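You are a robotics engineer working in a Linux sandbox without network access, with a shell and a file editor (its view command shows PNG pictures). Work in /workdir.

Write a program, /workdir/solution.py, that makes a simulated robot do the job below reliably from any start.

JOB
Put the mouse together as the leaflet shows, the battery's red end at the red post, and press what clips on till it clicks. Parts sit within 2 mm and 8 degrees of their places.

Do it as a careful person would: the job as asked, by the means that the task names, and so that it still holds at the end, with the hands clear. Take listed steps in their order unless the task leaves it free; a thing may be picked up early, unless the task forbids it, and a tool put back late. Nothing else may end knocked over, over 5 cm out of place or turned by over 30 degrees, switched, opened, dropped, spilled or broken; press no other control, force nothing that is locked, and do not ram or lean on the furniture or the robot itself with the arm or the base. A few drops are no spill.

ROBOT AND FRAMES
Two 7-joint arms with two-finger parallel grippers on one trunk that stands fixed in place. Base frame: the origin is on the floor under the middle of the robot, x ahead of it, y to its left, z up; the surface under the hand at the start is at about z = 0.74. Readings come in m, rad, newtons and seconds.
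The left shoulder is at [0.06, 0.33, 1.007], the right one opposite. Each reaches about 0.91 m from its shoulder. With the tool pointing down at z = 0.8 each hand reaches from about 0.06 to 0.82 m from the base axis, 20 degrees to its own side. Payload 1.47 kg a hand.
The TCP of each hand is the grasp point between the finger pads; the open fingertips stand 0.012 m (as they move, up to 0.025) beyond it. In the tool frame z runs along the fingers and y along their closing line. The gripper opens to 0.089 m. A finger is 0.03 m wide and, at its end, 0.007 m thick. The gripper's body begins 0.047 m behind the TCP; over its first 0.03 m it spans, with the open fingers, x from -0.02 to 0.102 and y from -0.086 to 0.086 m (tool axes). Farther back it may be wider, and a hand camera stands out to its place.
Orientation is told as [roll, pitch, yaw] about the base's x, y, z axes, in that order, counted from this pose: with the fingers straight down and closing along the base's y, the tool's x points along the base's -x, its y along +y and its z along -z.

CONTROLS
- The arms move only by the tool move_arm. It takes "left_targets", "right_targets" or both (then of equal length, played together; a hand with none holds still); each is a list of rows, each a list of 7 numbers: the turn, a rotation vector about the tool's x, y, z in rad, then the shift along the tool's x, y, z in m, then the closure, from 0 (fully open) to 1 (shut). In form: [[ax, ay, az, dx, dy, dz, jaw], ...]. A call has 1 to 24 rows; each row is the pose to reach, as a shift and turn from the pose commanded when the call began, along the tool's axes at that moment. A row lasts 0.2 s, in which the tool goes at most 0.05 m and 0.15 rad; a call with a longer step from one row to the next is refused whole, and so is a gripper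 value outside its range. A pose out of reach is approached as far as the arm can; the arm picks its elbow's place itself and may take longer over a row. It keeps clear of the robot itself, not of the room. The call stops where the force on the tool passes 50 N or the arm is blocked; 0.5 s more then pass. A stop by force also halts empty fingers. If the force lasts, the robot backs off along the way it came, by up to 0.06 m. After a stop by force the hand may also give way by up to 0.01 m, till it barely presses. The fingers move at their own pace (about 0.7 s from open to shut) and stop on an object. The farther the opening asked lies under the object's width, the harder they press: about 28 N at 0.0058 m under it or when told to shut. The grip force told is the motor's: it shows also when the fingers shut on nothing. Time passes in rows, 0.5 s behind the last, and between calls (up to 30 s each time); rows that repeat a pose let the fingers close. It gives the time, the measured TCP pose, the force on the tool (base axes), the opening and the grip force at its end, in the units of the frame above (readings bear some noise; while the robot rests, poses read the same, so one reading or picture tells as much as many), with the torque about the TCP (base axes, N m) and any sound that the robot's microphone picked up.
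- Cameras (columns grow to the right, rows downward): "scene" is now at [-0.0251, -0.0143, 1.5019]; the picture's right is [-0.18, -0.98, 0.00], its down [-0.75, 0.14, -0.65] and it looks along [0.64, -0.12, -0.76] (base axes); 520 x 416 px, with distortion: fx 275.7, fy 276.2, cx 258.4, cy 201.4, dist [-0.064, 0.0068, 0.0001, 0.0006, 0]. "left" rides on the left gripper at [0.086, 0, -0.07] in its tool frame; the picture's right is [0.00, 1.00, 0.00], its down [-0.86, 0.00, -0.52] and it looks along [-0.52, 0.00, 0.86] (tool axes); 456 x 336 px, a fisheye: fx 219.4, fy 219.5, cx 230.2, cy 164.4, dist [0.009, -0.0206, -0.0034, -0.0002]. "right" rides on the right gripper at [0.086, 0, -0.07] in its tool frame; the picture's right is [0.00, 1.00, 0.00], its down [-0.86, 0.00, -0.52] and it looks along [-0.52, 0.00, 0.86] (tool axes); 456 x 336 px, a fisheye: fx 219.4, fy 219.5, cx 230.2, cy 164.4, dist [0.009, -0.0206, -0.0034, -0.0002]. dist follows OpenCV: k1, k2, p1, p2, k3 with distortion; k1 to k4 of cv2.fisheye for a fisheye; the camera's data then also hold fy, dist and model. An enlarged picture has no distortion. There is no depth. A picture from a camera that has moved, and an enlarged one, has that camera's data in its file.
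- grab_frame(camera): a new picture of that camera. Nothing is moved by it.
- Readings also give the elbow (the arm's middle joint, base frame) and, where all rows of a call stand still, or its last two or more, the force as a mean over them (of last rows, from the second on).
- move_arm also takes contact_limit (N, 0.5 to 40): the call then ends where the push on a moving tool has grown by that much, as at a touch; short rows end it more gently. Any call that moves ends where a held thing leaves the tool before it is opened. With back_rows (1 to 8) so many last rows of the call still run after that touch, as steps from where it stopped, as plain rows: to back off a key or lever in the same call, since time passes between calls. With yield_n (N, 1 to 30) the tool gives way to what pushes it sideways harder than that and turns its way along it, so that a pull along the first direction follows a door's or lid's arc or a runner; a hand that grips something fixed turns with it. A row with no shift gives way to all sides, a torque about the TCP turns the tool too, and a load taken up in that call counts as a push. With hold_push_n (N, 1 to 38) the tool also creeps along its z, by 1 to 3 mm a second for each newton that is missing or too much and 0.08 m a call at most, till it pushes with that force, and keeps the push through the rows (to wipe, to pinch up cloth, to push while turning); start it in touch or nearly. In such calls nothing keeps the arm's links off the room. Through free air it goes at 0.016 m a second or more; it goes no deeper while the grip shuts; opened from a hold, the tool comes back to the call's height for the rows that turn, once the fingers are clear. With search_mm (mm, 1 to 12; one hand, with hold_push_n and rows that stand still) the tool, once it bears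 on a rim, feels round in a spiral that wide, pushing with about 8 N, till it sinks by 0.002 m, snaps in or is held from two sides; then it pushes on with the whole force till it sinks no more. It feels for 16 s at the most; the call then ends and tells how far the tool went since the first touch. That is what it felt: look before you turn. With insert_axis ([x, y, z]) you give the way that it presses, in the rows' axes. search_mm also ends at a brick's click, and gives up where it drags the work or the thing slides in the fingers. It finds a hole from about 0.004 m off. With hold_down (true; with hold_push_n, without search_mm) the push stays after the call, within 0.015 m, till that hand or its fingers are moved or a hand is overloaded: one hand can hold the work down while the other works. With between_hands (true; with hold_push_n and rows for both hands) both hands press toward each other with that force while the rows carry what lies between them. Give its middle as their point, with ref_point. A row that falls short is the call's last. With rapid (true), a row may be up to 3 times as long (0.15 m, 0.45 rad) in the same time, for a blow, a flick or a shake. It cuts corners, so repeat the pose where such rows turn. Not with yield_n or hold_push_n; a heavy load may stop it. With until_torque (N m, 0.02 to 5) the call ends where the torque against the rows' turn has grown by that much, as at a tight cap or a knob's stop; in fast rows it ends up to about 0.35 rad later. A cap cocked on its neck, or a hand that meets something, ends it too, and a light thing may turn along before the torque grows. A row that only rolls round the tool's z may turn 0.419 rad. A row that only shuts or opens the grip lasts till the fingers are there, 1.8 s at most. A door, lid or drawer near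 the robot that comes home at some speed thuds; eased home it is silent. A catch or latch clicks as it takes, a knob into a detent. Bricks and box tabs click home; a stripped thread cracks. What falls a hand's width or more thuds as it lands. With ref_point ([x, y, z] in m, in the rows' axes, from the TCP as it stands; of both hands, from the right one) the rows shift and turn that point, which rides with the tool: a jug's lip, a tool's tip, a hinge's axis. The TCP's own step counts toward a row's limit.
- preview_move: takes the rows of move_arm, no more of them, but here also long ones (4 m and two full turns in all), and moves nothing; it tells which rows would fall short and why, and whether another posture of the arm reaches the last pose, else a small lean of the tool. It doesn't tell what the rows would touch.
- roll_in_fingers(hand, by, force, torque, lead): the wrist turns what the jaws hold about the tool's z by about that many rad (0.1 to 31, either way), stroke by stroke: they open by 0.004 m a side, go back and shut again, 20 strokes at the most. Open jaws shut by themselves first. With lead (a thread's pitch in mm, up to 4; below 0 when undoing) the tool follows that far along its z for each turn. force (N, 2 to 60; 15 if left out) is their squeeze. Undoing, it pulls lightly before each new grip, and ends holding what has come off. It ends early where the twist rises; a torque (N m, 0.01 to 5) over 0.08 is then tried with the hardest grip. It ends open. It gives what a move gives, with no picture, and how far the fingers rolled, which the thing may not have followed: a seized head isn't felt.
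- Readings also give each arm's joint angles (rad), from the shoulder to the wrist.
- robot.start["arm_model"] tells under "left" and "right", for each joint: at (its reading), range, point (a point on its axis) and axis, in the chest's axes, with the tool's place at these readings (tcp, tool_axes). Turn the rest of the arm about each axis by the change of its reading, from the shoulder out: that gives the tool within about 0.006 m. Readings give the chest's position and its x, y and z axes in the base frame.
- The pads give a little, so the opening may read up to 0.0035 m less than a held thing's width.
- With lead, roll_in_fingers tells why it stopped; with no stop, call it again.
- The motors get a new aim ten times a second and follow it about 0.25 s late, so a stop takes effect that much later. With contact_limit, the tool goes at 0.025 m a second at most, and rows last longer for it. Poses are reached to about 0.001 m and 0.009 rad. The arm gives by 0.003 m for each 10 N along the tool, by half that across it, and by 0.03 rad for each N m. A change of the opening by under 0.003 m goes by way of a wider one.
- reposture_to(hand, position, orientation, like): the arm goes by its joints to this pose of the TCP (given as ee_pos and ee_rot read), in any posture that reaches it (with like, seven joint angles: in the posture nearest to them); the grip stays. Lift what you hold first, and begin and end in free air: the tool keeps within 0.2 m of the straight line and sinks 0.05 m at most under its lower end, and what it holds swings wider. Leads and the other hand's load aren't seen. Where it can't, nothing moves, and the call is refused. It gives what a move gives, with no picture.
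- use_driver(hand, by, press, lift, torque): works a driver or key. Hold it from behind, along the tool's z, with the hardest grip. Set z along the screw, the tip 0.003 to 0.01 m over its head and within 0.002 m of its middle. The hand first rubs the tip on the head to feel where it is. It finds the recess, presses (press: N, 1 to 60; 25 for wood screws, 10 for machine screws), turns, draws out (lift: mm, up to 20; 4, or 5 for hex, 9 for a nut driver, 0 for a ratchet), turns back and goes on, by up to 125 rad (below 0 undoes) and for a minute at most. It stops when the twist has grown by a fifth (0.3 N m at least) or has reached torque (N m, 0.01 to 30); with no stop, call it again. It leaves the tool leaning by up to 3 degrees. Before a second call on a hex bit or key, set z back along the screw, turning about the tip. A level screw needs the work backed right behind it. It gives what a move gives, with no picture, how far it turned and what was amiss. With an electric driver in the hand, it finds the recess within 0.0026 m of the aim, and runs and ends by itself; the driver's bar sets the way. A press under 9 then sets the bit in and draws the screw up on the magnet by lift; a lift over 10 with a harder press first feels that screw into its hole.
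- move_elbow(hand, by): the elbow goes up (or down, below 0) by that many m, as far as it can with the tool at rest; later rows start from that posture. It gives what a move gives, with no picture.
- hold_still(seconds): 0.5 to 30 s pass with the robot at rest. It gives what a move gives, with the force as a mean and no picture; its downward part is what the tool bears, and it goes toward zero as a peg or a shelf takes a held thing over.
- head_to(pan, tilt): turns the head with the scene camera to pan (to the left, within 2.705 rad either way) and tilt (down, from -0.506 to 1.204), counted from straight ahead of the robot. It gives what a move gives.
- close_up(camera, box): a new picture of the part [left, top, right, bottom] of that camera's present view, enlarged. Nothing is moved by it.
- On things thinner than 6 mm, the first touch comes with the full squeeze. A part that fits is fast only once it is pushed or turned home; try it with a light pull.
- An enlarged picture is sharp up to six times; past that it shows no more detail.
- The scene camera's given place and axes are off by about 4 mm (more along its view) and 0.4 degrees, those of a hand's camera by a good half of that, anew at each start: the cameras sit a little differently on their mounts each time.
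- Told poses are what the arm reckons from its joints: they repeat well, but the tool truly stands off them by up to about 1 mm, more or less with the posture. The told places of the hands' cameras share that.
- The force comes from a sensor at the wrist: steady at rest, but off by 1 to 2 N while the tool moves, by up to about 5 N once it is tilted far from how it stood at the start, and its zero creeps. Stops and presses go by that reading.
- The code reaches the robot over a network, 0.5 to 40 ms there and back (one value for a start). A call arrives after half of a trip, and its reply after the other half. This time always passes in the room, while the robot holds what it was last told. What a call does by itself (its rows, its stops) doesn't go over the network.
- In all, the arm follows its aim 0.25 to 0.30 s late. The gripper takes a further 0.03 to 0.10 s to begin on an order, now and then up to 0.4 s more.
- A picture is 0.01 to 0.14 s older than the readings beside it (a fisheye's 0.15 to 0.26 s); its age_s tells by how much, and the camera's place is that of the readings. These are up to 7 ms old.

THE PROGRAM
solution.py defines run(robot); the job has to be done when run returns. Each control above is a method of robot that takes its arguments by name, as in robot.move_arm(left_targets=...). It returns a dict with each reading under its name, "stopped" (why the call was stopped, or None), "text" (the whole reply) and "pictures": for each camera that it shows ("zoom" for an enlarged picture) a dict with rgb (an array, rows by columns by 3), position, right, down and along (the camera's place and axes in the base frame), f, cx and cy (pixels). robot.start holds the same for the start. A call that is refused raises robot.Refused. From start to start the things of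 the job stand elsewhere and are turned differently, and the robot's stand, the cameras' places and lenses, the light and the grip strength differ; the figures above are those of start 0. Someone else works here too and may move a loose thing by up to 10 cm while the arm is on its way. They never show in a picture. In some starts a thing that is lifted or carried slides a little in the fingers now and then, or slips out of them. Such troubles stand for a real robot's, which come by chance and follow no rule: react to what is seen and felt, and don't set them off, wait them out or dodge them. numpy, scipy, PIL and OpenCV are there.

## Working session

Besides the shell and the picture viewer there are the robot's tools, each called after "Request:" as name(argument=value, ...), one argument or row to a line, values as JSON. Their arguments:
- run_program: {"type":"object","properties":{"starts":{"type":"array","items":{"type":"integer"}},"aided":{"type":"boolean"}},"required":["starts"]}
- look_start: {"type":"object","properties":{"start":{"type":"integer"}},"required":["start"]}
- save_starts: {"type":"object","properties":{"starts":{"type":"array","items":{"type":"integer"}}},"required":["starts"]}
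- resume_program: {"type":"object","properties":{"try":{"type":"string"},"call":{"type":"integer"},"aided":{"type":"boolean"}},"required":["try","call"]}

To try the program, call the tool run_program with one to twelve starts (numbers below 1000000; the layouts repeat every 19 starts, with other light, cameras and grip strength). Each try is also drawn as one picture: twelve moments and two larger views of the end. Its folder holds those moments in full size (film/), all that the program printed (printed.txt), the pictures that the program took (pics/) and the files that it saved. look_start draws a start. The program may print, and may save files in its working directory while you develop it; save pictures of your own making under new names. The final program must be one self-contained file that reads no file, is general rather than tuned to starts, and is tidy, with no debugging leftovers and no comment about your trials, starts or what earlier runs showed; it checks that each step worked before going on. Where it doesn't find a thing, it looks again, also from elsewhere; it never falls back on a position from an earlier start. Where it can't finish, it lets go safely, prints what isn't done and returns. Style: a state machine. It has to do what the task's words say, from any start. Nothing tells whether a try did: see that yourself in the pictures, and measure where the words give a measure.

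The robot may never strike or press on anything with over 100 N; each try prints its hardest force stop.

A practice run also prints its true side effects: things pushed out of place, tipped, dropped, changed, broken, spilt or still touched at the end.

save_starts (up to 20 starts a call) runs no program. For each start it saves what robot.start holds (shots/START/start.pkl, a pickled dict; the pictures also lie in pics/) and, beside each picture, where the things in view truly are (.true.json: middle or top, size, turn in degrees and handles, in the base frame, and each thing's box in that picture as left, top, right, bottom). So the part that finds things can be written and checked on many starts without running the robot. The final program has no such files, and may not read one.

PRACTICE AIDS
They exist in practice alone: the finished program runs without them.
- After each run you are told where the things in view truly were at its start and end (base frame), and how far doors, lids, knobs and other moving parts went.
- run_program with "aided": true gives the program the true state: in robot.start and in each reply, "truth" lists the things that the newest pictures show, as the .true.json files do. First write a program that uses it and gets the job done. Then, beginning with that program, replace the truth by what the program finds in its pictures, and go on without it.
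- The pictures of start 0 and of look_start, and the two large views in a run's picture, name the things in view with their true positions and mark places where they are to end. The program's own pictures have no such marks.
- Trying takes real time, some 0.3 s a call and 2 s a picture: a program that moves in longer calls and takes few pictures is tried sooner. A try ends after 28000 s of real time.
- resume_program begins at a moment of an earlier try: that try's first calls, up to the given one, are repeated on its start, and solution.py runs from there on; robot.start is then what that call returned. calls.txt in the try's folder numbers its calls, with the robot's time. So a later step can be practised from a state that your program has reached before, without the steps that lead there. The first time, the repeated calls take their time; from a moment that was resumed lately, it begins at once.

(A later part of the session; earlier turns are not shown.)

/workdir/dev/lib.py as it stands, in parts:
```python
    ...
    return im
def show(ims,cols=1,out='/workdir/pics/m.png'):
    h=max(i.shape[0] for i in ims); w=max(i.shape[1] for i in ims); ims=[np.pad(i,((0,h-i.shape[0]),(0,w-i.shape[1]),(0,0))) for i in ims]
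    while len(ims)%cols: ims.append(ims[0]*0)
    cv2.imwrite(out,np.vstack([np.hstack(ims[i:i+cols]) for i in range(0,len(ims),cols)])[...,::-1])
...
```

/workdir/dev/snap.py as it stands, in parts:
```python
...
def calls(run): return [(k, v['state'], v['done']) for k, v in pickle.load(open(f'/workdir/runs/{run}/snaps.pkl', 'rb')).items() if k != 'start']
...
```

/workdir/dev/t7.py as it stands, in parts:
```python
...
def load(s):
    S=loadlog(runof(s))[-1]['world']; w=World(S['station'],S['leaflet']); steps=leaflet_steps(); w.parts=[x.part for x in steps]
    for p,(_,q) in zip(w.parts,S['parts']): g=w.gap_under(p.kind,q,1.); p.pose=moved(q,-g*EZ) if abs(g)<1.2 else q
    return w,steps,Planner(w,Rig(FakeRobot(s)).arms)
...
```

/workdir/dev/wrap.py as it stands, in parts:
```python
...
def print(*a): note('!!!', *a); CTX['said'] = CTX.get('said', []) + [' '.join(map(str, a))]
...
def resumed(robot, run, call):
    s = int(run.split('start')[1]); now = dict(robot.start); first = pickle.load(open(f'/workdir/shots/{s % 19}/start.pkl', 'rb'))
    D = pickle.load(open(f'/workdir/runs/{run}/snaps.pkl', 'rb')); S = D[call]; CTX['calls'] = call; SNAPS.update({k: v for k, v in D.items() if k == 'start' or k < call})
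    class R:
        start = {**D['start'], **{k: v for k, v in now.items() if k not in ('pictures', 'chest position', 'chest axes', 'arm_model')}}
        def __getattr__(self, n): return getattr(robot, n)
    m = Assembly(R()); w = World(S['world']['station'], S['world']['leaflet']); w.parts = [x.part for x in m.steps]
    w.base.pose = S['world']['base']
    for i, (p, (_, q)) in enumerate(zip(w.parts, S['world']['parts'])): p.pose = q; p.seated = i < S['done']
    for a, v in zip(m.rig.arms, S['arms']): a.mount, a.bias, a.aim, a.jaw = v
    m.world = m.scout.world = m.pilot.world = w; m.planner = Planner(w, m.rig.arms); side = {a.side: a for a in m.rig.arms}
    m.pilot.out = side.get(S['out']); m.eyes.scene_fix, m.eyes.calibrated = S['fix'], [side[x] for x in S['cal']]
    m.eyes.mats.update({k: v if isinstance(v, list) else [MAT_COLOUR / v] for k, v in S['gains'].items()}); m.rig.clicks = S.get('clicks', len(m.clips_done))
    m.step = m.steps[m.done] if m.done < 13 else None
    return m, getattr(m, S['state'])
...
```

Request:
run_program(
  starts=[100,101,102,103,104,105,106,107,108,109,110,111],
)

```text
start 100: the program ran to its end; ended at 1358 s after 911 calls; force stops 0; side effects: none; picture: runs/042_start100/film.png
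truly, at the start (base frame, m): blue receiver middle [0.608, -0.287, 0.759], turned 97.0 degrees; brass weight middle [0.58, -0.204, 0.759], turned -172.0 degrees; brass weight middle [0.793, -0.061, 0.748], turned 135.0 degrees; yellow lens middle [0.713, 0.022, 0.758], turned -91.0 degrees; mouse circuit board middle [0.572, -0.018, 0.767], turned -90.0 degrees; grey scroll wheel middle [0.732, -0.273, 0.764], turned -90.0 degrees; mouse battery middle [0.667, 0.07, 0.758], turned -55.0 degrees; red microswitch middle [0.499, -0.189, 0.756], turned -68.0 degrees; red microswitch middle [0.642, -0.009, 0.756], turned 102.0 degrees; white speed button middle [0.463, -0.147, 0.752], turned -136.0 degrees; pink button cover middle [0.58, -0.145, 0.761], turned -31.0 degrees; grey button cover middle [0.733, -0.336, 0.761], turned 130.0 degrees; pink palm shell middle [0.58, -0.407, 0.768], turned -2.0 degrees; blue t-shirt middle [0.569, 0.314, 0.773], its own corners (two of the hem, then the upper outer ends) [[0.689, 0.277, 0.746], [0.576, 0.376, 0.746], [0.557, 0.35, 0.745], [0.613, 0.239, 0.745]], the middle of its top edge [0.505, 0.338, 0.749], 20% lying open; black mouse base middle [0.667, -0.148, 0.761], turned -90.0 degrees; green project board middle [0.637, -0.148, 0.753], turned -90.0 degrees
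truly, at the end (base frame, m): blue receiver middle [0.682, -0.118, 0.763], turned -91.0 degrees; brass weight middle [0.684, -0.143, 0.763], turned 170.0 degrees; yellow lens middle [0.667, -0.164, 0.762], turned 89.0 degrees; mouse circuit board middle [0.667, -0.177, 0.768], turned -91.0 degrees; grey scroll wheel middle [0.666, -0.187, 0.773], turned -91.0 degrees; mouse battery middle [0.668, -0.126, 0.762], turned -91.0 degrees; red microswitch middle [0.654, -0.18, 0.766], turned -92.0 degrees; white speed button middle [0.667, -0.165, 0.774], turned -91.0 degrees; pink button cover middle [0.685, -0.181, 0.771], turned -91.0 degrees; grey button cover middle [0.649, -0.18, 0.771], turned -91.0 degrees; pink palm shell middle [0.668, -0.121, 0.772], turned -91.0 degrees; blue t-shirt middle [0.569, 0.314, 0.773], its own corners (two of the hem, then the upper outer ends) [[0.689, 0.277, 0.746], [0.576, 0.376, 0.746], [0.557, 0.35, 0.745], [0.613, 0.239, 0.745]], the middle of its top edge [0.505, 0.338, 0.749], 20% lying open; cream basket middle [0.582, 0.32, 0.77], turned -90.0 degrees; green t-shirt middle [0.57, -0.622, 0.773], its own corners (two of the hem, then the upper outer ends) [[0.689, -0.659, 0.746], [0.577, -0.56, 0.746], [0.557, -0.586, 0.745], [0.613, -0.697, 0.745]], the middle of its top edge [0.505, -0.598, 0.749], 20% lying open; yellow basket middle [0.582, -0.616, 0.77], turned -90.0 degrees; green project board middle [0.637, -0.148, 0.753], turned -90.0 degrees
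The mouse is put together.

start 101: the program ran to its end; ended at 2863 s after 1817 calls; force stops 0; side effects: none; picture: runs/042_start101/film.png
truly, at the start (base frame, m): brass weight middle [0.544, 0.013, 0.759], turned 170.0 degrees; yellow lens middle [0.584, 0.078, 0.758], turned 116.0 degrees; mouse circuit board middle [0.572, 0.132, 0.767], turned -90.0 degrees; mouse battery middle [0.676, 0.199, 0.758], turned 16.0 degrees; white speed button middle [0.472, -0.047, 0.747], turned 89.0 degrees; pink button cover middle [0.739, -0.293, 0.76], turned -16.0 degrees; grey button cover middle [0.593, -0.212, 0.761], turned 12.0 degrees; pink palm shell middle [0.521, -0.16, 0.768], turned 28.0 degrees; green project board middle [0.637, 0.002, 0.753], turned -90.0 degrees; black mouse base middle [0.667, 0.002, 0.761], turned -90.0 degrees; green t-shirt middle [0.57, -0.472, 0.773], its own corners (two of the hem, then the upper outer ends) [[0.689, -0.509, 0.746], [0.577, -0.41, 0.746], [0.557, -0.436, 0.745], [0.613, -0.547, 0.745]], the middle of its top edge [0.505, -0.448, 0.749], 20% lying open
truly, at the end (base frame, m): brass weight middle [0.65, 0.007, 0.763], turned -164.0 degrees; yellow lens middle [0.667, -0.014, 0.762], turned 90.0 degrees; mouse circuit board middle [0.667, -0.026, 0.768], turned -90.0 degrees; grey scroll wheel middle [0.668, -0.036, 0.773], turned -90.0 degrees; mouse battery middle [0.667, 0.024, 0.762], turned -90.0 degrees; red microswitch middle [0.654, -0.03, 0.766], turned -91.0 degrees; white speed button middle [0.667, -0.014, 0.774], turned 90.0 degrees; pink button cover middle [0.685, -0.031, 0.771], turned -91.0 degrees; grey button cover middle [0.649, -0.03, 0.771], turned -90.0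 degrees; pink palm shell middle [0.667, 0.029, 0.772], turned -90.0 degrees; green t-shirt middle [0.57, -0.472, 0.773], its own corners (two of the hem, then the upper outer ends) [[0.689, -0.509, 0.746], [0.577, -0.41, 0.746], [0.557, -0.436, 0.745], [0.613, -0.547, 0.745]], the middle of its top edge [0.505, -0.448, 0.749], 20% lying open; blue t-shirt middle [0.569, 0.464, 0.773], its own corners (two of the hem, then the upper outer ends) [[0.689, 0.427, 0.746], [0.576, 0.526, 0.746], [0.557, 0.5, 0.745], [0.613, 0.389, 0.745]], the middle of its top edge [0.505, 0.488, 0.749], 20% lying open; yellow basket middle [0.582, -0.466, 0.77], turned -90.0 degrees; cream basket middle [0.582, 0.47, 0.77], turned -90.0 degrees
carry: left arm: stopped in row 8 (left hand): the held thing left the tool; the commanded pose is now the measured one
carry: right arm: stopped in row 6 (right hand): the held thing left the tool; the commanded pose is now the measured one
locate: the circuit board is not where it was thought to be
find: the circuit board is not to be seen
carry: left arm: stopped in row 6 (left hand): the held thing left the tool; the commanded pose is now the measured one
locate: the microswitch is not where it was thought to be
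locate: the microswitch is not where it was thought to be
take: the fingers shut to 0.0 mm on the microswitch, not to 5.7 mm
locate: the microswitch is not where it was thought to be
locate: the microswitch is not where it was thought to be
locate: the microswitch is not where it was thought to be
locate: the microswitch is not where it was thought to be
find: the microswitch is not to be seen
locate: the microswitch is not where it was thought to be
carry: right arm: stopped in row 1 (right hand): the held thing left the tool; the commanded pose is now the measured one
carry: right arm: stopped in row 6 (right hand): the held thing left the tool; the commanded pose is now the measured one
carry: right arm: stopped in row 6 (right hand): the held thing left the tool; the commanded pose is now the measured one
The mouse is put together.

start 102: the program ran to its end; ended at 1591 s after 1076 calls; force stops 0; side effects: none; picture: runs/042_start102/film.png
truly, at the start (base frame, m): blue receiver middle [0.523, 0.21, 0.759], turned -106.0 degrees; brass weight middle [0.694, 0.285, 0.759], turned -100.0 degrees; yellow lens middle [0.649, 0.092, 0.758], turned -105.0 degrees; mouse circuit board middle [0.572, 0.132, 0.767], turned -90.0 degrees; grey scroll wheel middle [0.732, -0.123, 0.764], turned -90.0 degrees; mouse battery middle [0.799, 0.359, 0.747], turned -48.0 degrees; red microswitch middle [0.484, 0.272, 0.743], turned -73.0 degrees; white speed button middle [0.681, 0.145, 0.763], turned -128.0 degrees; pink button cover middle [0.544, -0.002, 0.761], turned 172.0 degrees; grey button cover middle [0.644, -0.249, 0.761], turned -74.0 degrees; pink palm shell middle [0.547, 0.053, 0.768], turned -49.0 degrees; green project board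 middle [0.637, 0.002, 0.753], turned -90.0 degrees; black mouse base middle [0.667, 0.002, 0.761], turned -90.0 degrees; blue t-shirt middle [0.569, 0.464, 0.773], its own corners (two of the hem, then the upper outer ends) [[0.689, 0.427, 0.746], [0.576, 0.526, 0.746], [0.557, 0.5, 0.745], [0.613, 0.389, 0.745]], the middle of its top edge [0.505, 0.488, 0.749], 20% lying open; cream basket middle [0.582, 0.47, 0.77], turned -90.0 degrees
truly, at the end (base frame, m): mouse circuit board middle [0.668, -0.027, 0.768], turned -91.0 degrees; grey scroll wheel middle [0.667, -0.037, 0.773], turned -91.0 degrees; mouse battery middle [0.667, 0.023, 0.762], turned -90.0 degrees; red microswitch middle [0.68, -0.031, 0.766], turned -92.0 degrees; white speed button middle [0.668, -0.015, 0.774], turned 90.0 degrees; pink button cover middle [0.686, -0.031, 0.771], turned -89.0 degrees; grey button cover middle [0.649, -0.031, 0.771], turned -90.0 degrees; pink palm shell middle [0.667, 0.028, 0.772], turned -89.0 degrees; blue t-shirt middle [0.569, 0.464, 0.773], its own corners (two of the hem, then the upper outer ends) [[0.689, 0.427, 0.746], [0.576, 0.526, 0.746], [0.557, 0.5, 0.745], [0.613, 0.389, 0.745]], the middle of its top edge [0.505, 0.488, 0.749], 20% lying open; green t-shirt middle [0.57, -0.472, 0.773], its own corners (two of the hem, then the upper outer ends) [[0.689, -0.509, 0.746], [0.577, -0.41, 0.746], [0.557, -0.436, 0.745], [0.613, -0.547, 0.745]], the middle of its top edge [0.505, -0.448, 0.749], 20% lying open; cream basket middle [0.582, 0.47, 0.77], turned -90.0 degrees; yellow basket middle [0.582, -0.466, 0.77], turned -90.0 degrees
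The mouse is put together.

start 103: the program ran to its end; ended at 1591 s after 1053 calls; force stops 0; side effects: none; picture: runs/042_start103/film.png
truly, at the start (base frame, m): blue receiver middle [0.624, 0.153, 0.759], turned -89.0 degrees; brass weight middle [0.628, -0.155, 0.759], turned -163.0 degrees; yellow lens middle [0.471, -0.072, 0.745], turned -10.0 degrees; mouse circuit board middle [0.572, 0.082, 0.767], turned -90.0 degrees; grey scroll wheel middle [0.732, -0.173, 0.764], turned -90.0 degrees; mouse battery middle [0.76, 0.185, 0.758], turned -70.0 degrees; red microswitch middle [0.551, -0.085, 0.756], turned 93.0 degrees; red microswitch middle [0.541, 0.168, 0.756], turned 169.0 degrees; white speed button middle [0.574, 0.016, 0.763], turned 109.0 degrees; pink button cover middle [0.794, 0.079, 0.755], turned 139.0 degrees; grey button cover middle [0.577, -0.019, 0.761], turned 27.0 degrees; pink palm shell middle [0.48, 0.005, 0.766], turned 161.0 degrees; blue t-shirt middle [0.569, 0.414, 0.773], its own corners (two of the hem, then the upper outer ends) [[0.689, 0.377, 0.746], [0.576, 0.476, 0.746], [0.557, 0.449, 0.745], [0.613, 0.339, 0.745]], the middle of its top edge [0.505, 0.437, 0.749], 20% lying open; cream basket middle [0.582, 0.42, 0.77], turned -90.0 degrees; green project board middle [0.637, -0.048, 0.753], turned -90.0 degrees; black mouse base middle [0.667, -0.048, 0.761], turned -90.0 degrees
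truly, at the end (base frame, m): blue receiver middle [0.681, -0.019, 0.763], turned -89.0 degrees; brass weight middle [0.65, -0.043, 0.763], turned -167.0 degrees; yellow lens middle [0.667, -0.065, 0.762], turned 90.0 degrees; mouse circuit board middle [0.667, -0.077, 0.768], turned -90.0 degrees; grey scroll wheel middle [0.667, -0.087, 0.773], turned -90.0 degrees; mouse battery middle [0.667, -0.026, 0.762], turned -90.0 degrees; red microswitch middle [0.654, -0.081, 0.766], turned 90.0 degrees; white speed button middle [0.667, -0.065, 0.774], turned 90.0 degrees; pink button cover middle [0.686, -0.081, 0.771], turned -89.0 degrees; grey button cover middle [0.649, -0.081, 0.771], turned -90.0 degrees; pink palm shell middle [0.667, -0.022, 0.772], turned -90.0 degrees; blue t-shirt middle [0.569, 0.414, 0.773], its own corners (two of the hem, then the upper outer ends) [[0.689, 0.377, 0.746], [0.576, 0.476, 0.746], [0.557, 0.449, 0.745], [0.613, 0.339, 0.745]], the middle of its top edge [0.505, 0.437, 0.749], 20% lying open; cream basket middle [0.582, 0.42, 0.77], turned -90.0 degrees; green t-shirt middle [0.569, -0.522, 0.773], its own corners (two of the hem, then the upper outer ends) [[0.689, -0.559, 0.746], [0.576, -0.46, 0.746], [0.557, -0.487, 0.745], [0.613, -0.597, 0.745]], the middle of its top edge [0.505, -0.499, 0.749], 20% lying open; yellow basket middle [0.582, -0.516, 0.77], turned -90.0 degrees
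locate: the weight is not where it was thought to be
The mouse is put together.

start 104: the program ran to its end; ended at 1616 s after 1099 calls; force stops 0; side effects: none; picture: runs/042_start104/film.png
truly, at the start (base frame, m): brass weight middle [0.475, 0.048, 0.748], turned -77.0 degrees; yellow lens middle [0.547, -0.205, 0.758], turned -176.0 degrees; mouse circuit board middle [0.572, 0.082, 0.767], turned -90.0 degrees; grey scroll wheel middle [0.732, -0.173, 0.764], turned -90.0 degrees; mouse battery middle [0.707, 0.265, 0.754], turned -118.0 degrees; white speed button middle [0.735, -0.331, 0.763], turned 157.0 degrees; pink button cover middle [0.473, -0.105, 0.756], turned -171.0 degrees; grey button cover middle [0.489, -0.262, 0.756], turned 57.0 degrees; pink palm shell middle [0.58, -0.103, 0.768], turned 84.0 degrees; green project board middle [0.637, -0.048, 0.753], turned -90.0 degrees; black mouse base middle [0.667, -0.048, 0.761], turned -90.0 degrees; green t-shirt middle [0.57, -0.522, 0.773], its own corners (two of the hem, then the upper outer ends) [[0.689, -0.559, 0.746], [0.577, -0.46, 0.746], [0.557, -0.486, 0.745], [0.613, -0.597, 0.745]], the middle of its top edge [0.505, -0.498, 0.749], 20% lying open; yellow basket middle [0.582, -0.516, 0.77], turned -90.0 degrees
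truly, at the end (base frame, m): yellow lens middle [0.667, -0.065, 0.762], turned -89.0 degrees; mouse circuit board middle [0.667, -0.076, 0.768], turned -90.0 degrees; grey scroll wheel middle [0.667, -0.086, 0.773], turned -90.0 degrees; mouse battery middle [0.667, -0.026, 0.762], turned -90.0 degrees; red microswitch middle [0.654, -0.08, 0.766], turned 90.0 degrees; white speed button middle [0.667, -0.064, 0.774], turned -90.0 degrees; pink button cover middle [0.685, -0.08, 0.771], turned -91.0 degrees; grey button cover middle [0.649, -0.08, 0.771], turned -90.0 degrees; pink palm shell middle [0.667, -0.021, 0.772], turned -90.0 degrees; blue t-shirt middle [0.568, 0.411, 0.772], its own corners (two of the hem, then the upper outer ends) [[0.688, 0.372, 0.746], [0.576, 0.472, 0.746], [0.556, 0.446, 0.745], [0.609, 0.335, 0.745]], the middle of its top edge [0.504, 0.436, 0.749], 20% lying open; cream basket middle [0.58, 0.416, 0.77], turned -91.0 degrees; green t-shirt middle [0.57, -0.522, 0.773], its own corners (two of the hem, then the upper outer ends) [[0.689, -0.559, 0.746], [0.577, -0.46, 0.746], [0.557, -0.486, 0.745], [0.613, -0.597, 0.745]], the middle of its top edge [0.505, -0.498, 0.749], 20% lying open; yellow basket middle [0.582, -0.516, 0.77], turned -90.0 degrees
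take: the microswitch is not where it was seen
locate: the microswitch is not where it was thought to be
The mouse is put together.

start 105: the program ran to its end; ended at 1904 s after 1226 calls; force stops 0; side effects: none; picture: runs/042_start105/film.png
truly, at the start (base frame, m): blue receiver middle [0.587, 0.207, 0.759], turned -9.0 degrees; brass weight middle [0.75, -0.051, 0.759], turned 54.0 degrees; yellow lens middle [0.701, 0.266, 0.758], turned 21.0 degrees; mouse circuit board middle [0.572, 0.132, 0.767], turned -90.0 degrees; grey scroll wheel middle [0.732, -0.123, 0.764], turned -90.0 degrees; mouse battery middle [0.794, 0.15, 0.747], turned 89.0 degrees; white speed button middle [0.53, 0.132, 0.763], turned -76.0 degrees; pink button cover middle [0.577, -0.058, 0.761], turned -107.0 degrees; grey button cover middle [0.604, -0.279, 0.761], turned -109.0 degrees; pink palm shell middle [0.715, -0.255, 0.768], turned -69.0 degrees; green project board middle [0.637, 0.002, 0.753], turned -90.0 degrees; black mouse base middle [0.667, 0.002, 0.761], turned -90.0 degrees; green t-shirt middle [0.57, -0.472, 0.773], its own corners (two of the hem, then the upper outer ends) [[0.689, -0.509, 0.746], [0.577, -0.41, 0.746], [0.557, -0.436, 0.745], [0.613, -0.547, 0.745]], the middle of its top edge [0.505, -0.448, 0.749], 20% lying open
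truly, at the end (base frame, m): brass weight middle [0.649, 0.007, 0.763], turned 144.0 degrees; mouse circuit board middle [0.667, -0.027, 0.768], turned -89.0 degrees; grey scroll wheel middle [0.667, -0.037, 0.773], turned -89.0 degrees; mouse battery middle [0.667, 0.024, 0.762], turned -91.0 degrees; red microswitch middle [0.654, -0.031, 0.766], turned -89.0 degrees; white speed button middle [0.667, -0.015, 0.774], turned -90.0 degrees; pink button cover middle [0.685, -0.031, 0.771], turned -89.0 degrees; grey button cover middle [0.648, -0.031, 0.771], turned -90.0 degrees; pink palm shell middle [0.667, 0.028, 0.772], turned -90.0 degrees; green t-shirt middle [0.57, -0.472, 0.773], its own corners (two of the hem, then the upper outer ends) [[0.689, -0.509, 0.746], [0.577, -0.41, 0.746], [0.557, -0.436, 0.745], [0.613, -0.547, 0.745]], the middle of its top edge [0.505, -0.448, 0.749], 20% lying open; blue t-shirt middle [0.569, 0.464, 0.773], its own corners (two of the hem, then the upper outer ends) [[0.689, 0.427, 0.746], [0.576, 0.526, 0.746], [0.557, 0.5, 0.745], [0.613, 0.389, 0.745]], the middle of its top edge [0.505, 0.488, 0.749], 20% lying open; yellow basket middle [0.582, -0.466, 0.77], turned -90.0 degrees; cream basket middle [0.582, 0.47, 0.77], turned -90.0 degrees
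carry: the pink cover has slipped out of the fingers
carry: right arm: stopped in row 6 (right hand): the held thing left the tool; the commanded pose is now the measured one
take: left arm: stopped in row 2 (left hand): the held thing left the tool; the commanded pose is now the measured one
carry: left arm: stopped in row 2 (left hand): the held thing left the tool; the commanded pose is now the measured one
place: left arm: stopped in row 6 (left hand): the held thing left the tool; the commanded pose is now the measured one
place: right arm: the arm fell short
take: right arm: stopped in row 2 (right hand): the held thing left the tool; the commanded pose is now the measured one
The mouse is put together.

start 106: the program ran to its end; ended at 2121 s after 1320 calls; force stops 0; side effects: none; picture: runs/042_start106/film.png
truly, at the start (base frame, m): blue receiver middle [0.539, 0.135, 0.759], turned -138.0 degrees; brass weight middle [0.639, 0.245, 0.759], turned -41.0 degrees; brass weight middle [0.518, 0.207, 0.759], turned -141.0 degrees; yellow lens middle [0.603, 0.134, 0.758], turned 155.0 degrees; mouse circuit board middle [0.572, 0.082, 0.767], turned -90.0 degrees; grey scroll wheel middle [0.732, -0.173, 0.764], turned -90.0 degrees; mouse battery middle [0.816, 0.137, 0.747], turned -93.0 degrees; red microswitch middle [0.504, 0.044, 0.756], turned -12.0 degrees; white speed button middle [0.61, -0.058, 0.763], turned 163.0 degrees; pink button cover middle [0.597, -0.254, 0.761], turned -94.0 degrees; grey button cover middle [0.796, -0.075, 0.744], turned -110.0 degrees; pink palm shell middle [0.525, -0.093, 0.768], turned 38.0 degrees; blue t-shirt middle [0.569, 0.414, 0.773], its own corners (two of the hem, then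 the upper outer ends) [[0.689, 0.377, 0.746], [0.576, 0.476, 0.746], [0.557, 0.45, 0.745], [0.613, 0.339, 0.745]], the middle of its top edge [0.505, 0.438, 0.749], 20% lying open; cream basket middle [0.582, 0.42, 0.77], turned -90.0 degrees; green project board middle [0.637, -0.048, 0.753], turned -90.0 degrees; black mouse base middle [0.667, -0.048, 0.761], turned -90.0 degrees
truly, at the end (base frame, m): blue receiver middle [0.681, -0.018, 0.763], turned -90.0 degrees; brass weight middle [0.65, -0.042, 0.763], turned 21.0 degrees; brass weight middle [0.684, -0.042, 0.763], turned 174.0 degrees; yellow lens middle [0.667, -0.064, 0.762], turned 90.0 degrees; mouse circuit board middle [0.667, -0.077, 0.768], turned -90.0 degrees; grey scroll wheel middle [0.667, -0.086, 0.773], turned -90.0 degrees; mouse battery middle [0.667, -0.026, 0.762], turned -91.0 degrees; red microswitch middle [0.654, -0.081, 0.766], turned -90.0 degrees; white speed button middle [0.667, -0.065, 0.774], turned -90.0 degrees; pink button cover middle [0.686, -0.08, 0.771], turned -89.0 degrees; grey button cover middle [0.649, -0.08, 0.771], turned -90.0 degrees; pink palm shell middle [0.667, -0.021, 0.772], turned -90.0 degrees; blue t-shirt middle [0.569, 0.414, 0.773], its own corners (two of the hem, then the upper outer ends) [[0.689, 0.377, 0.746], [0.576, 0.476, 0.746], [0.557, 0.45, 0.745], [0.613, 0.339, 0.745]], the middle of its top edge [0.505, 0.438, 0.749], 20% lying open; green t-shirt middle [0.57, -0.522, 0.773], its own corners (two of the hem, then the upper outer ends) [[0.689, -0.559, 0.746], [0.577, -0.46, 0.746], [0.557, -0.486, 0.745], [0.613, -0.597, 0.745]], the middle of its top edge [0.505, -0.498, 0.749], 20% lying open; cream basket middle [0.582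, 0.42, 0.77], turned -90.0 degrees; yellow basket middle [0.582, -0.516, 0.77], turned -90.0 degrees
take: the fingers shut to 4.8 mm on the weight, not to 12.0 mm
locate: the weight is not where it was thought to be
carry: left arm: stopped in row 4 (left hand): the held thing left the tool; the commanded pose is now the measured one
locate: the weight is not where it was thought to be
find: the weight is not to be seen
The mouse is put together.

start 107: the program ran to its end; ended at 1525 s after 1008 calls; force stops 0; side effects: none; picture: runs/042_start107/film.png
truly, at the start (base frame, m): brass weight middle [0.497, 0.34, 0.759], turned -132.0 degrees; brass weight middle [0.475, 0.157, 0.748], turned -139.0 degrees; yellow lens middle [0.479, -0.067, 0.747], turned 137.0 degrees; mouse circuit board middle [0.572, 0.182, 0.767], turned -90.0 degrees; grey scroll wheel middle [0.732, -0.073, 0.764], turned -90.0 degrees; mouse battery middle [0.742, 0.215, 0.758], turned 39.0 degrees; red microswitch middle [0.468, 0.029, 0.745], turned 138.0 degrees; white speed button middle [0.482, 0.073, 0.752], turned -39.0 degrees; pink button cover middle [0.617, -0.054, 0.761], turned 73.0 degrees; grey button cover middle [0.511, 0.038, 0.761], turned 89.0 degrees; pink palm shell middle [0.578, -0.18, 0.768], turned 21.0 degrees; green t-shirt middle [0.57, -0.422, 0.773], its own corners (two of the hem, then the upper outer ends) [[0.689, -0.459, 0.746], [0.577, -0.36, 0.746], [0.557, -0.386, 0.745], [0.613, -0.497, 0.745]], the middle of its top edge [0.505, -0.398, 0.749], 20% lying open; yellow basket middle [0.582, -0.416, 0.77], turned -90.0 degrees; green project board middle [0.637, 0.052, 0.753], turned -90.0 degrees; black mouse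 base middle [0.667, 0.052, 0.761], turned -90.0 degrees; blue t-shirt middle [0.569, 0.514, 0.773], its own corners (two of the hem, then the upper outer ends) [[0.689, 0.477, 0.746], [0.576, 0.576, 0.746], [0.557, 0.55, 0.745], [0.613, 0.439, 0.745]], the middle of its top edge [0.505, 0.538, 0.749], 20% lying open
truly, at the end (base frame, m): brass weight middle [0.65, 0.058, 0.763], turned -167.0 degrees; brass weight middle [0.684, 0.058, 0.763], turned 37.0 degrees; yellow lens middle [0.667, 0.036, 0.762], turned -90.0 degrees; mouse circuit board middle [0.667, 0.024, 0.768], turned -90.0 degrees; grey scroll wheel middle [0.668, 0.013, 0.773], turned -90.0 degrees; mouse battery middle [0.667, 0.074, 0.762], turned -90.0 degrees; red microswitch middle [0.654, 0.02, 0.766], turned 89.0 degrees; white speed button middle [0.667, 0.036, 0.774], turned -90.0 degrees; pink button cover middle [0.685, 0.02, 0.771], turned -91.0 degrees; grey button cover middle [0.648, 0.02, 0.771], turned -91.0 degrees; pink palm shell middle [0.667, 0.079, 0.772], turned -90.0 degrees; green t-shirt middle [0.57, -0.422, 0.773], its own corners (two of the hem, then the upper outer ends) [[0.689, -0.459, 0.746], [0.577, -0.36, 0.746], [0.557, -0.386, 0.745], [0.613, -0.497, 0.745]], the middle of its top edge [0.505, -0.398, 0.749], 20% lying open; blue t-shirt middle [0.569, 0.514, 0.773], its own corners (two of the hem, then the upper outer ends) [[0.689, 0.477, 0.746], [0.576, 0.576, 0.746], [0.557, 0.55, 0.745], [0.613, 0.439, 0.745]], the middle of its top edge [0.505, 0.538, 0.749], 20% lying open; yellow basket middle [0.582, -0.416, 0.77], turned -90.0 degrees; cream basket middle [0.582, 0.52, 0.77], turned -90.0 degrees
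take: the palm shell is not where it was seen
The mouse is put together.

start 108: the program ran to its end; ended at 2421 s after 1552 calls; force stops 0; side effects: none; picture: runs/042_start108/film.png
truly, at the start (base frame, m): brass weight middle [0.467, 0.223, 0.746], turned -91.0 degrees; yellow lens middle [0.606, -0.127, 0.758], turned 118.0 degrees; mouse circuit board middle [0.572, 0.082, 0.767], turned -90.0 degrees; mouse battery middle [0.811, 0.222, 0.747], turned -29.0 degrees; white speed button middle [0.703, -0.189, 0.763], turned -69.0 degrees; pink button cover middle [0.536, -0.313, 0.761], turned -95.0 degrees; grey button cover middle [0.773, -0.043, 0.757], turned -178.0 degrees; pink palm shell middle [0.524, -0.067, 0.768], turned -15.0 degrees; green project board middle [0.637, -0.048, 0.753], turned -90.0 degrees; black mouse base middle [0.667, -0.048, 0.761], turned -90.0 degrees; green t-shirt middle [0.57, -0.522, 0.773], its own corners (two of the hem, then the upper outer ends) [[0.689, -0.559, 0.746], [0.577, -0.46, 0.746], [0.557, -0.486, 0.745], [0.613, -0.597, 0.745]], the middle of its top edge [0.505, -0.498, 0.749], 20% lying open; yellow basket middle [0.582, -0.516, 0.77], turned -90.0 degrees
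truly, at the end (base frame, m): brass weight middle [0.65, -0.042, 0.763], turned 67.0 degrees; mouse circuit board middle [0.667, -0.076, 0.768], turned -90.0 degrees; grey scroll wheel middle [0.667, -0.086, 0.773], turned -90.0 degrees; mouse battery middle [0.667, -0.026, 0.762], turned -90.0 degrees; red microswitch middle [0.654, -0.08, 0.766], turned -90.0 degrees; white speed button middle [0.667, -0.064, 0.774], turned 90.0 degrees; pink button cover middle [0.685, -0.08, 0.771], turned -90.0 degrees; grey button cover middle [0.649, -0.08, 0.771], turned -90.0 degrees; pink palm shell middle [0.667, -0.021, 0.772], turned -90.0 degrees; blue t-shirt middle [0.569, 0.414, 0.773], its own corners (two of the hem, then the upper outer ends) [[0.689, 0.377, 0.746], [0.576, 0.476, 0.746], [0.557, 0.45, 0.745], [0.613, 0.339, 0.745]], the middle of its top edge [0.505, 0.438, 0.749], 20% lying open; green t-shirt middle [0.57, -0.522, 0.773], its own corners (two of the hem, then the upper outer ends) [[0.689, -0.559, 0.746], [0.577, -0.46, 0.746], [0.557, -0.486, 0.745], [0.613, -0.597, 0.745]], the middle of its top edge [0.505, -0.498, 0.749], 20% lying open; cream basket middle [0.582, 0.42, 0.77], turned -90.0 degrees; yellow basket middle [0.582, -0.516, 0.77], turned -90.0 degrees
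take: the microswitch is not where it was seen
locate: the microswitch is not where it was thought to be
take: left arm: stopped in row 2 (left hand): the held thing left the tool; the commanded pose is now the measured one
carry: left arm: stopped in row 8 (left hand): the held thing left the tool; the commanded pose is now the measured one
place: right arm: stopped in row 6 (right hand): the held thing left the tool; the commanded pose is now the measured one
carry: left arm: stopped in row 8 (left hand): the held thing left the tool; the commanded pose is now the measured one
locate: the grey cover is not where it was thought to be
carry: right arm: stopped in row 6 (right hand): the held thing left the tool; the commanded pose is now the measured one
carry: right arm: stopped in row 6 (right hand): the held thing left the tool; the commanded pose is now the measured one
The mouse is put together.

start 109: the program ran to its end; ended at 1437 s after 950 calls; force stops 0; side effects: none; picture: runs/042_start109/film.png
truly, at the start (base frame, m): blue receiver middle [0.774, 0.24, 0.759], turned 125.0 degrees; brass weight middle [0.731, 0.223, 0.759], turned -134.0 degrees; brass weight middle [0.476, 0.172, 0.748], turned 139.0 degrees; yellow lens middle [0.752, 0.301, 0.758], turned -176.0 degrees; mouse circuit board middle [0.572, 0.132, 0.767], turned -90.0 degrees; grey scroll wheel middle [0.732, -0.123, 0.764], turned -90.0 degrees; mouse battery middle [0.803, 0.161, 0.747], turned 107.0 degrees; red microswitch middle [0.506, 0.091, 0.756], turned -68.0 degrees; white speed button middle [0.678, -0.158, 0.763], turned 25.0 degrees; pink button cover middle [0.478, -0.11, 0.756], turned -170.0 degrees; grey button cover middle [0.774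, -0.252, 0.76], turned 36.0 degrees; pink palm shell middle [0.481, -0.01, 0.766], turned -2.0 degrees; green project board middle [0.637, 0.002, 0.753], turned -90.0 degrees; black mouse base middle [0.667, 0.002, 0.761], turned -90.0 degrees; blue t-shirt middle [0.569, 0.464, 0.773], its own corners (two of the hem, then the upper outer ends) [[0.689, 0.427, 0.746], [0.576, 0.526, 0.746], [0.557, 0.499, 0.745], [0.613, 0.389, 0.745]], the middle of its top edge [0.505, 0.487, 0.749], 20% lying open; green t-shirt middle [0.569, -0.472, 0.773], its own corners (two of the hem, then the upper outer ends) [[0.689, -0.509, 0.746], [0.576, -0.41, 0.746], [0.557, -0.437, 0.745], [0.613, -0.547, 0.745]], the middle of its top edge [0.505, -0.449, 0.749], 20% lying open
truly, at the end (base frame, m): mouse circuit board middle [0.667, -0.027, 0.768], turned -89.0 degrees; grey scroll wheel middle [0.668, -0.037, 0.773], turned -88.0 degrees; mouse battery middle [0.666, 0.023, 0.762], turned -89.0 degrees; white speed button middle [0.667, -0.015, 0.774], turned 91.0 degrees; pink button cover middle [0.686, -0.031, 0.771], turned -89.0 degrees; grey button cover middle [0.649, -0.031, 0.771], turned -90.0 degrees; pink palm shell middle [0.666, 0.028, 0.772], turned -89.0 degrees; green t-shirt middle [0.569, -0.472, 0.773], its own corners (two of the hem, then the upper outer ends) [[0.689, -0.509, 0.746], [0.576, -0.41, 0.746], [0.557, -0.437, 0.745], [0.613, -0.547, 0.745]], the middle of its top edge [0.505, -0.449, 0.749], 20% lying open; blue t-shirt middle [0.569, 0.464, 0.773], its own corners (two of the hem, then the upper outer ends) [[0.689, 0.427, 0.746], [0.576, 0.526, 0.746], [0.557, 0.499, 0.745], [0.613, 0.389, 0.745]], the middle of its top edge [0.505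, 0.487, 0.749], 20% lying open; yellow basket middle [0.582, -0.466, 0.77], turned -90.0 degrees; cream basket middle [0.582, 0.47, 0.77], turned -90.0 degrees
The mouse is put together.

start 110: the program ran to its end; ended at 2268 s after 1553 calls; force stops 0; side effects: none; picture: runs/042_start110/film.png
truly, at the start (base frame, m): brass weight middle [0.482, 0.197, 0.746], turned 90.0 degrees; mouse circuit board middle [0.572, 0.082, 0.767], turned -90.0 degrees; mouse battery middle [0.69, 0.147, 0.758], turned -57.0 degrees; white speed button middle [0.697, -0.151, 0.763], turned -5.0 degrees; pink button cover middle [0.572, -0.299, 0.761], turned -123.0 degrees; grey button cover middle [0.711, -0.258, 0.764], turned 18.0 degrees; pink palm shell middle [0.572, -0.024, 0.768], turned 131.0 degrees; green project board middle [0.637, -0.048, 0.753], turned -90.0 degrees; black mouse base middle [0.667, -0.048, 0.761], turned -90.0 degrees
truly, at the end (base frame, m): brass weight middle [0.65, -0.043, 0.763], turned -137.0 degrees; mouse circuit board middle [0.667, -0.078, 0.768], turned -90.0 degrees; grey scroll wheel middle [0.667, -0.087, 0.773], turned -90.0 degrees; mouse battery middle [0.667, -0.027, 0.762], turned -90.0 degrees; red microswitch middle [0.654, -0.082, 0.766], turned 89.0 degrees; white speed button middle [0.667, -0.066, 0.774], turned 90.0 degrees; pink button cover middle [0.685, -0.081, 0.771], turned -91.0 degrees; grey button cover middle [0.648, -0.081, 0.771], turned -91.0 degrees; pink palm shell middle [0.667, -0.022, 0.772], turned -90.0 degrees; blue t-shirt middle [0.569, 0.414, 0.773], its own corners (two of the hem, then the upper outer ends) [[0.689, 0.377, 0.746], [0.576, 0.476, 0.746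], [0.557, 0.45, 0.745], [0.613, 0.339, 0.745]], the middle of its top edge [0.505, 0.438, 0.749], 20% lying open; green t-shirt middle [0.57, -0.522, 0.773], its own corners (two of the hem, then the upper outer ends) [[0.689, -0.559, 0.746], [0.577, -0.46, 0.746], [0.557, -0.486, 0.745], [0.613, -0.597, 0.745]], the middle of its top edge [0.505, -0.498, 0.749], 20% lying open; cream basket middle [0.582, 0.42, 0.77], turned -90.0 degrees; yellow basket middle [0.582, -0.516, 0.77], turned -90.0 degrees
carry: right arm: stopped in row 3 (right hand): the held thing left the tool; the commanded pose is now the measured one
carry: right arm: stopped in row 1 (right hand): the held thing left the tool; the commanded pose is now the measured one
locate: the microswitch is not where it was thought to be
locate: the microswitch is not where it was thought to be
locate: the microswitch is not where it was thought to be
find: the microswitch is not to be seen
locate: the microswitch is not where it was thought to be
find: the microswitch is not to be seen
find: the microswitch is not to be seen
find: the microswitch is not to be seen
locate: the microswitch is not where it was thought to be
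find: the microswitch is not to be seen
locate: the microswitch is not where it was thought to be
find: the microswitch is not to be seen
The mouse is put together.

start 111: the program ran to its end; ended at 1594 s after 1028 calls; force stops 0; side effects: none; picture: runs/042_start111/film.png
truly, at the start (base frame, m): blue receiver middle [0.523, -0.15, 0.759], turned 107.0 degrees; brass weight middle [0.622, -0.126, 0.759], turned -90.0 degrees; brass weight middle [0.523, 0.167, 0.759], turned -138.0 degrees; yellow lens middle [0.633, -0.212, 0.758], turned 97.0 degrees; mouse circuit board middle [0.572, 0.082, 0.767], turned -90.0 degrees; grey scroll wheel middle [0.732, -0.173, 0.764], turned -90.0 degrees; mouse battery middle [0.703, 0.225, 0.758], turned 14.0 degrees; red microswitch middle [0.473, -0.037, 0.745], turned -40.0 degrees; white speed button middle [0.478, 0.093, 0.746], turned 102.0 degrees; pink button cover middle [0.548, 0.006, 0.761], turned 99.0 degrees; grey button cover middle [0.807, -0.002, 0.75], turned -64.0 degrees; pink palm shell middle [0.705, -0.292, 0.768], turned 91.0 degrees; green project board middle [0.637, -0.048, 0.753], turned -90.0 degrees; black mouse base middle [0.667, -0.048, 0.761], turned -90.0 degrees; green t-shirt middle [0.57, -0.522, 0.773], its own corners (two of the hem, then the upper outer ends) [[0.689, -0.559, 0.746], [0.577, -0.46, 0.746], [0.557, -0.486, 0.745], [0.613, -0.597, 0.745]], the middle of its top edge [0.505, -0.498, 0.749], 20% lying open; yellow basket middle [0.582, -0.516, 0.77], turned -90.0 degrees
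truly, at the end (base frame, m): mouse circuit board middle [0.667, -0.077, 0.768], turned -90.0 degrees; grey scroll wheel middle [0.667, -0.087, 0.773], turned -90.0 degrees; mouse battery middle [0.667, -0.027, 0.762], turned -90.0 degrees; white speed button middle [0.667, -0.065, 0.774], turned -91.0 degrees; pink button cover middle [0.685, -0.081, 0.771], turned -90.0 degrees; grey button cover middle [0.649, -0.081, 0.771], turned -90.0 degrees; pink palm shell middle [0.667, -0.022, 0.772], turned -90.0 degrees; blue t-shirt middle [0.569, 0.414, 0.773], its own corners (two of the hem, then the upper outer ends) [[0.689, 0.377, 0.746], [0.576, 0.476, 0.746], [0.557, 0.45, 0.745], [0.613, 0.339, 0.745]], the middle of its top edge [0.505, 0.438, 0.749], 20% lying open; green t-shirt middle [0.57, -0.522, 0.773], its own corners (two of the hem, then the upper outer ends) [[0.689, -0.559, 0.746], [0.577, -0.46, 0.746], [0.557, -0.486, 0.745], [0.613, -0.597, 0.745]], the middle of its top edge [0.505, -0.498, 0.749], 20% lying open; cream basket middle [0.582, 0.42, 0.77], turned -90.0 degrees; yellow basket middle [0.582, -0.516, 0.77], turned -90.0 degrees
carry: right arm: stopped in row 7 (right hand): the held thing left the tool; the commanded pose is now the measured one
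The mouse is put together.
```

View /workdir/runs/042_start110/film.png

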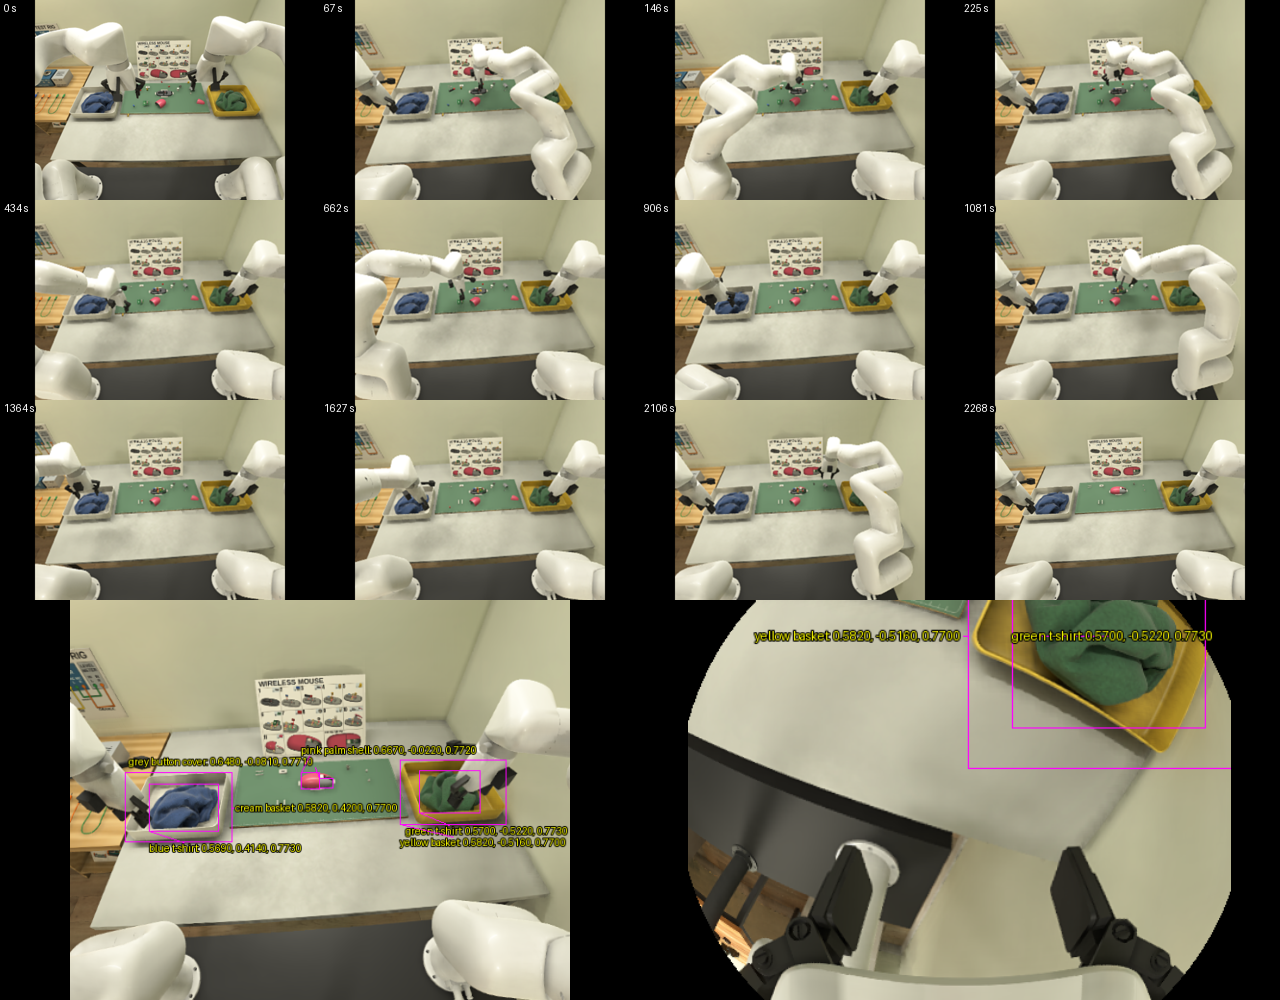

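```bash
cd /workdir; cp solution.py dev/final_042.py; ls runs/042_start110; ls runs/042_start110/pics | wc -l; ls runs/042_start110/pics | tail -4; sed -n 1,3p runs/042_start110/calls.txt | cut -c1-300; grep -n "left the tool\|thud" runs/042_start110/calls.txt | cut -c1-250; du -sh runs
```

```text
calls.txt
film
film.png
pics
printed.txt
solution.py
616
986_zoom.json
986_zoom.png
992_zoom.json
992_zoom.png
1 0.9 s move_elbow
2 3.8 s move_arm
3 4.9 s move_elbow
4.5G	runs
```

```bash
cd /workdir && cat > dev/seq.py <<'EOF'
# seq.py RUN t0 t1 cols size : mosaic of the pictures a plain run took between two robot times (hand cameras only)
import sys,glob,json,cv2,numpy as np,os
run,t0,t1,cols,size=sys.argv[1],*map(float,sys.argv[2:4]),*map(int,sys.argv[4:6]); d=f'/workdir/runs/{run}'
T={int(l.split()[0]):float(l.split()[1]) for l in open(d+'/calls.txt')}
ims=[]
for f in sorted(glob.glob(d+'/pics/*_zoom.png'),key=lambda f:int(os.path.basename(f).split('_')[0])):
    n=int(os.path.basename(f).split('_')[0])
    if not t0<=T.get(n,-1)<=t1: continue
    j=json.load(open(f[:-3]+'json'))
    if j['position'][2]>1.3: continue
    im=cv2.resize(cv2.imread(f),(size,size),interpolation=cv2.INTER_AREA); cv2.putText(im,'%d %.0fs'%(n,T[n]),(2,12),0,.4,(0,255,255),1); ims.append(im)
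print(len(ims))
while len(ims)%cols: ims.append(ims[0]*0)
cv2.imwrite('/workdir/pics/m.png',np.vstack([np.hstack(ims[i:i+cols]) for i in range(0,len(ims),cols)]))
EOF
python dev/seq.py 042_start110 700 1800 11 140
```

```text
90
```

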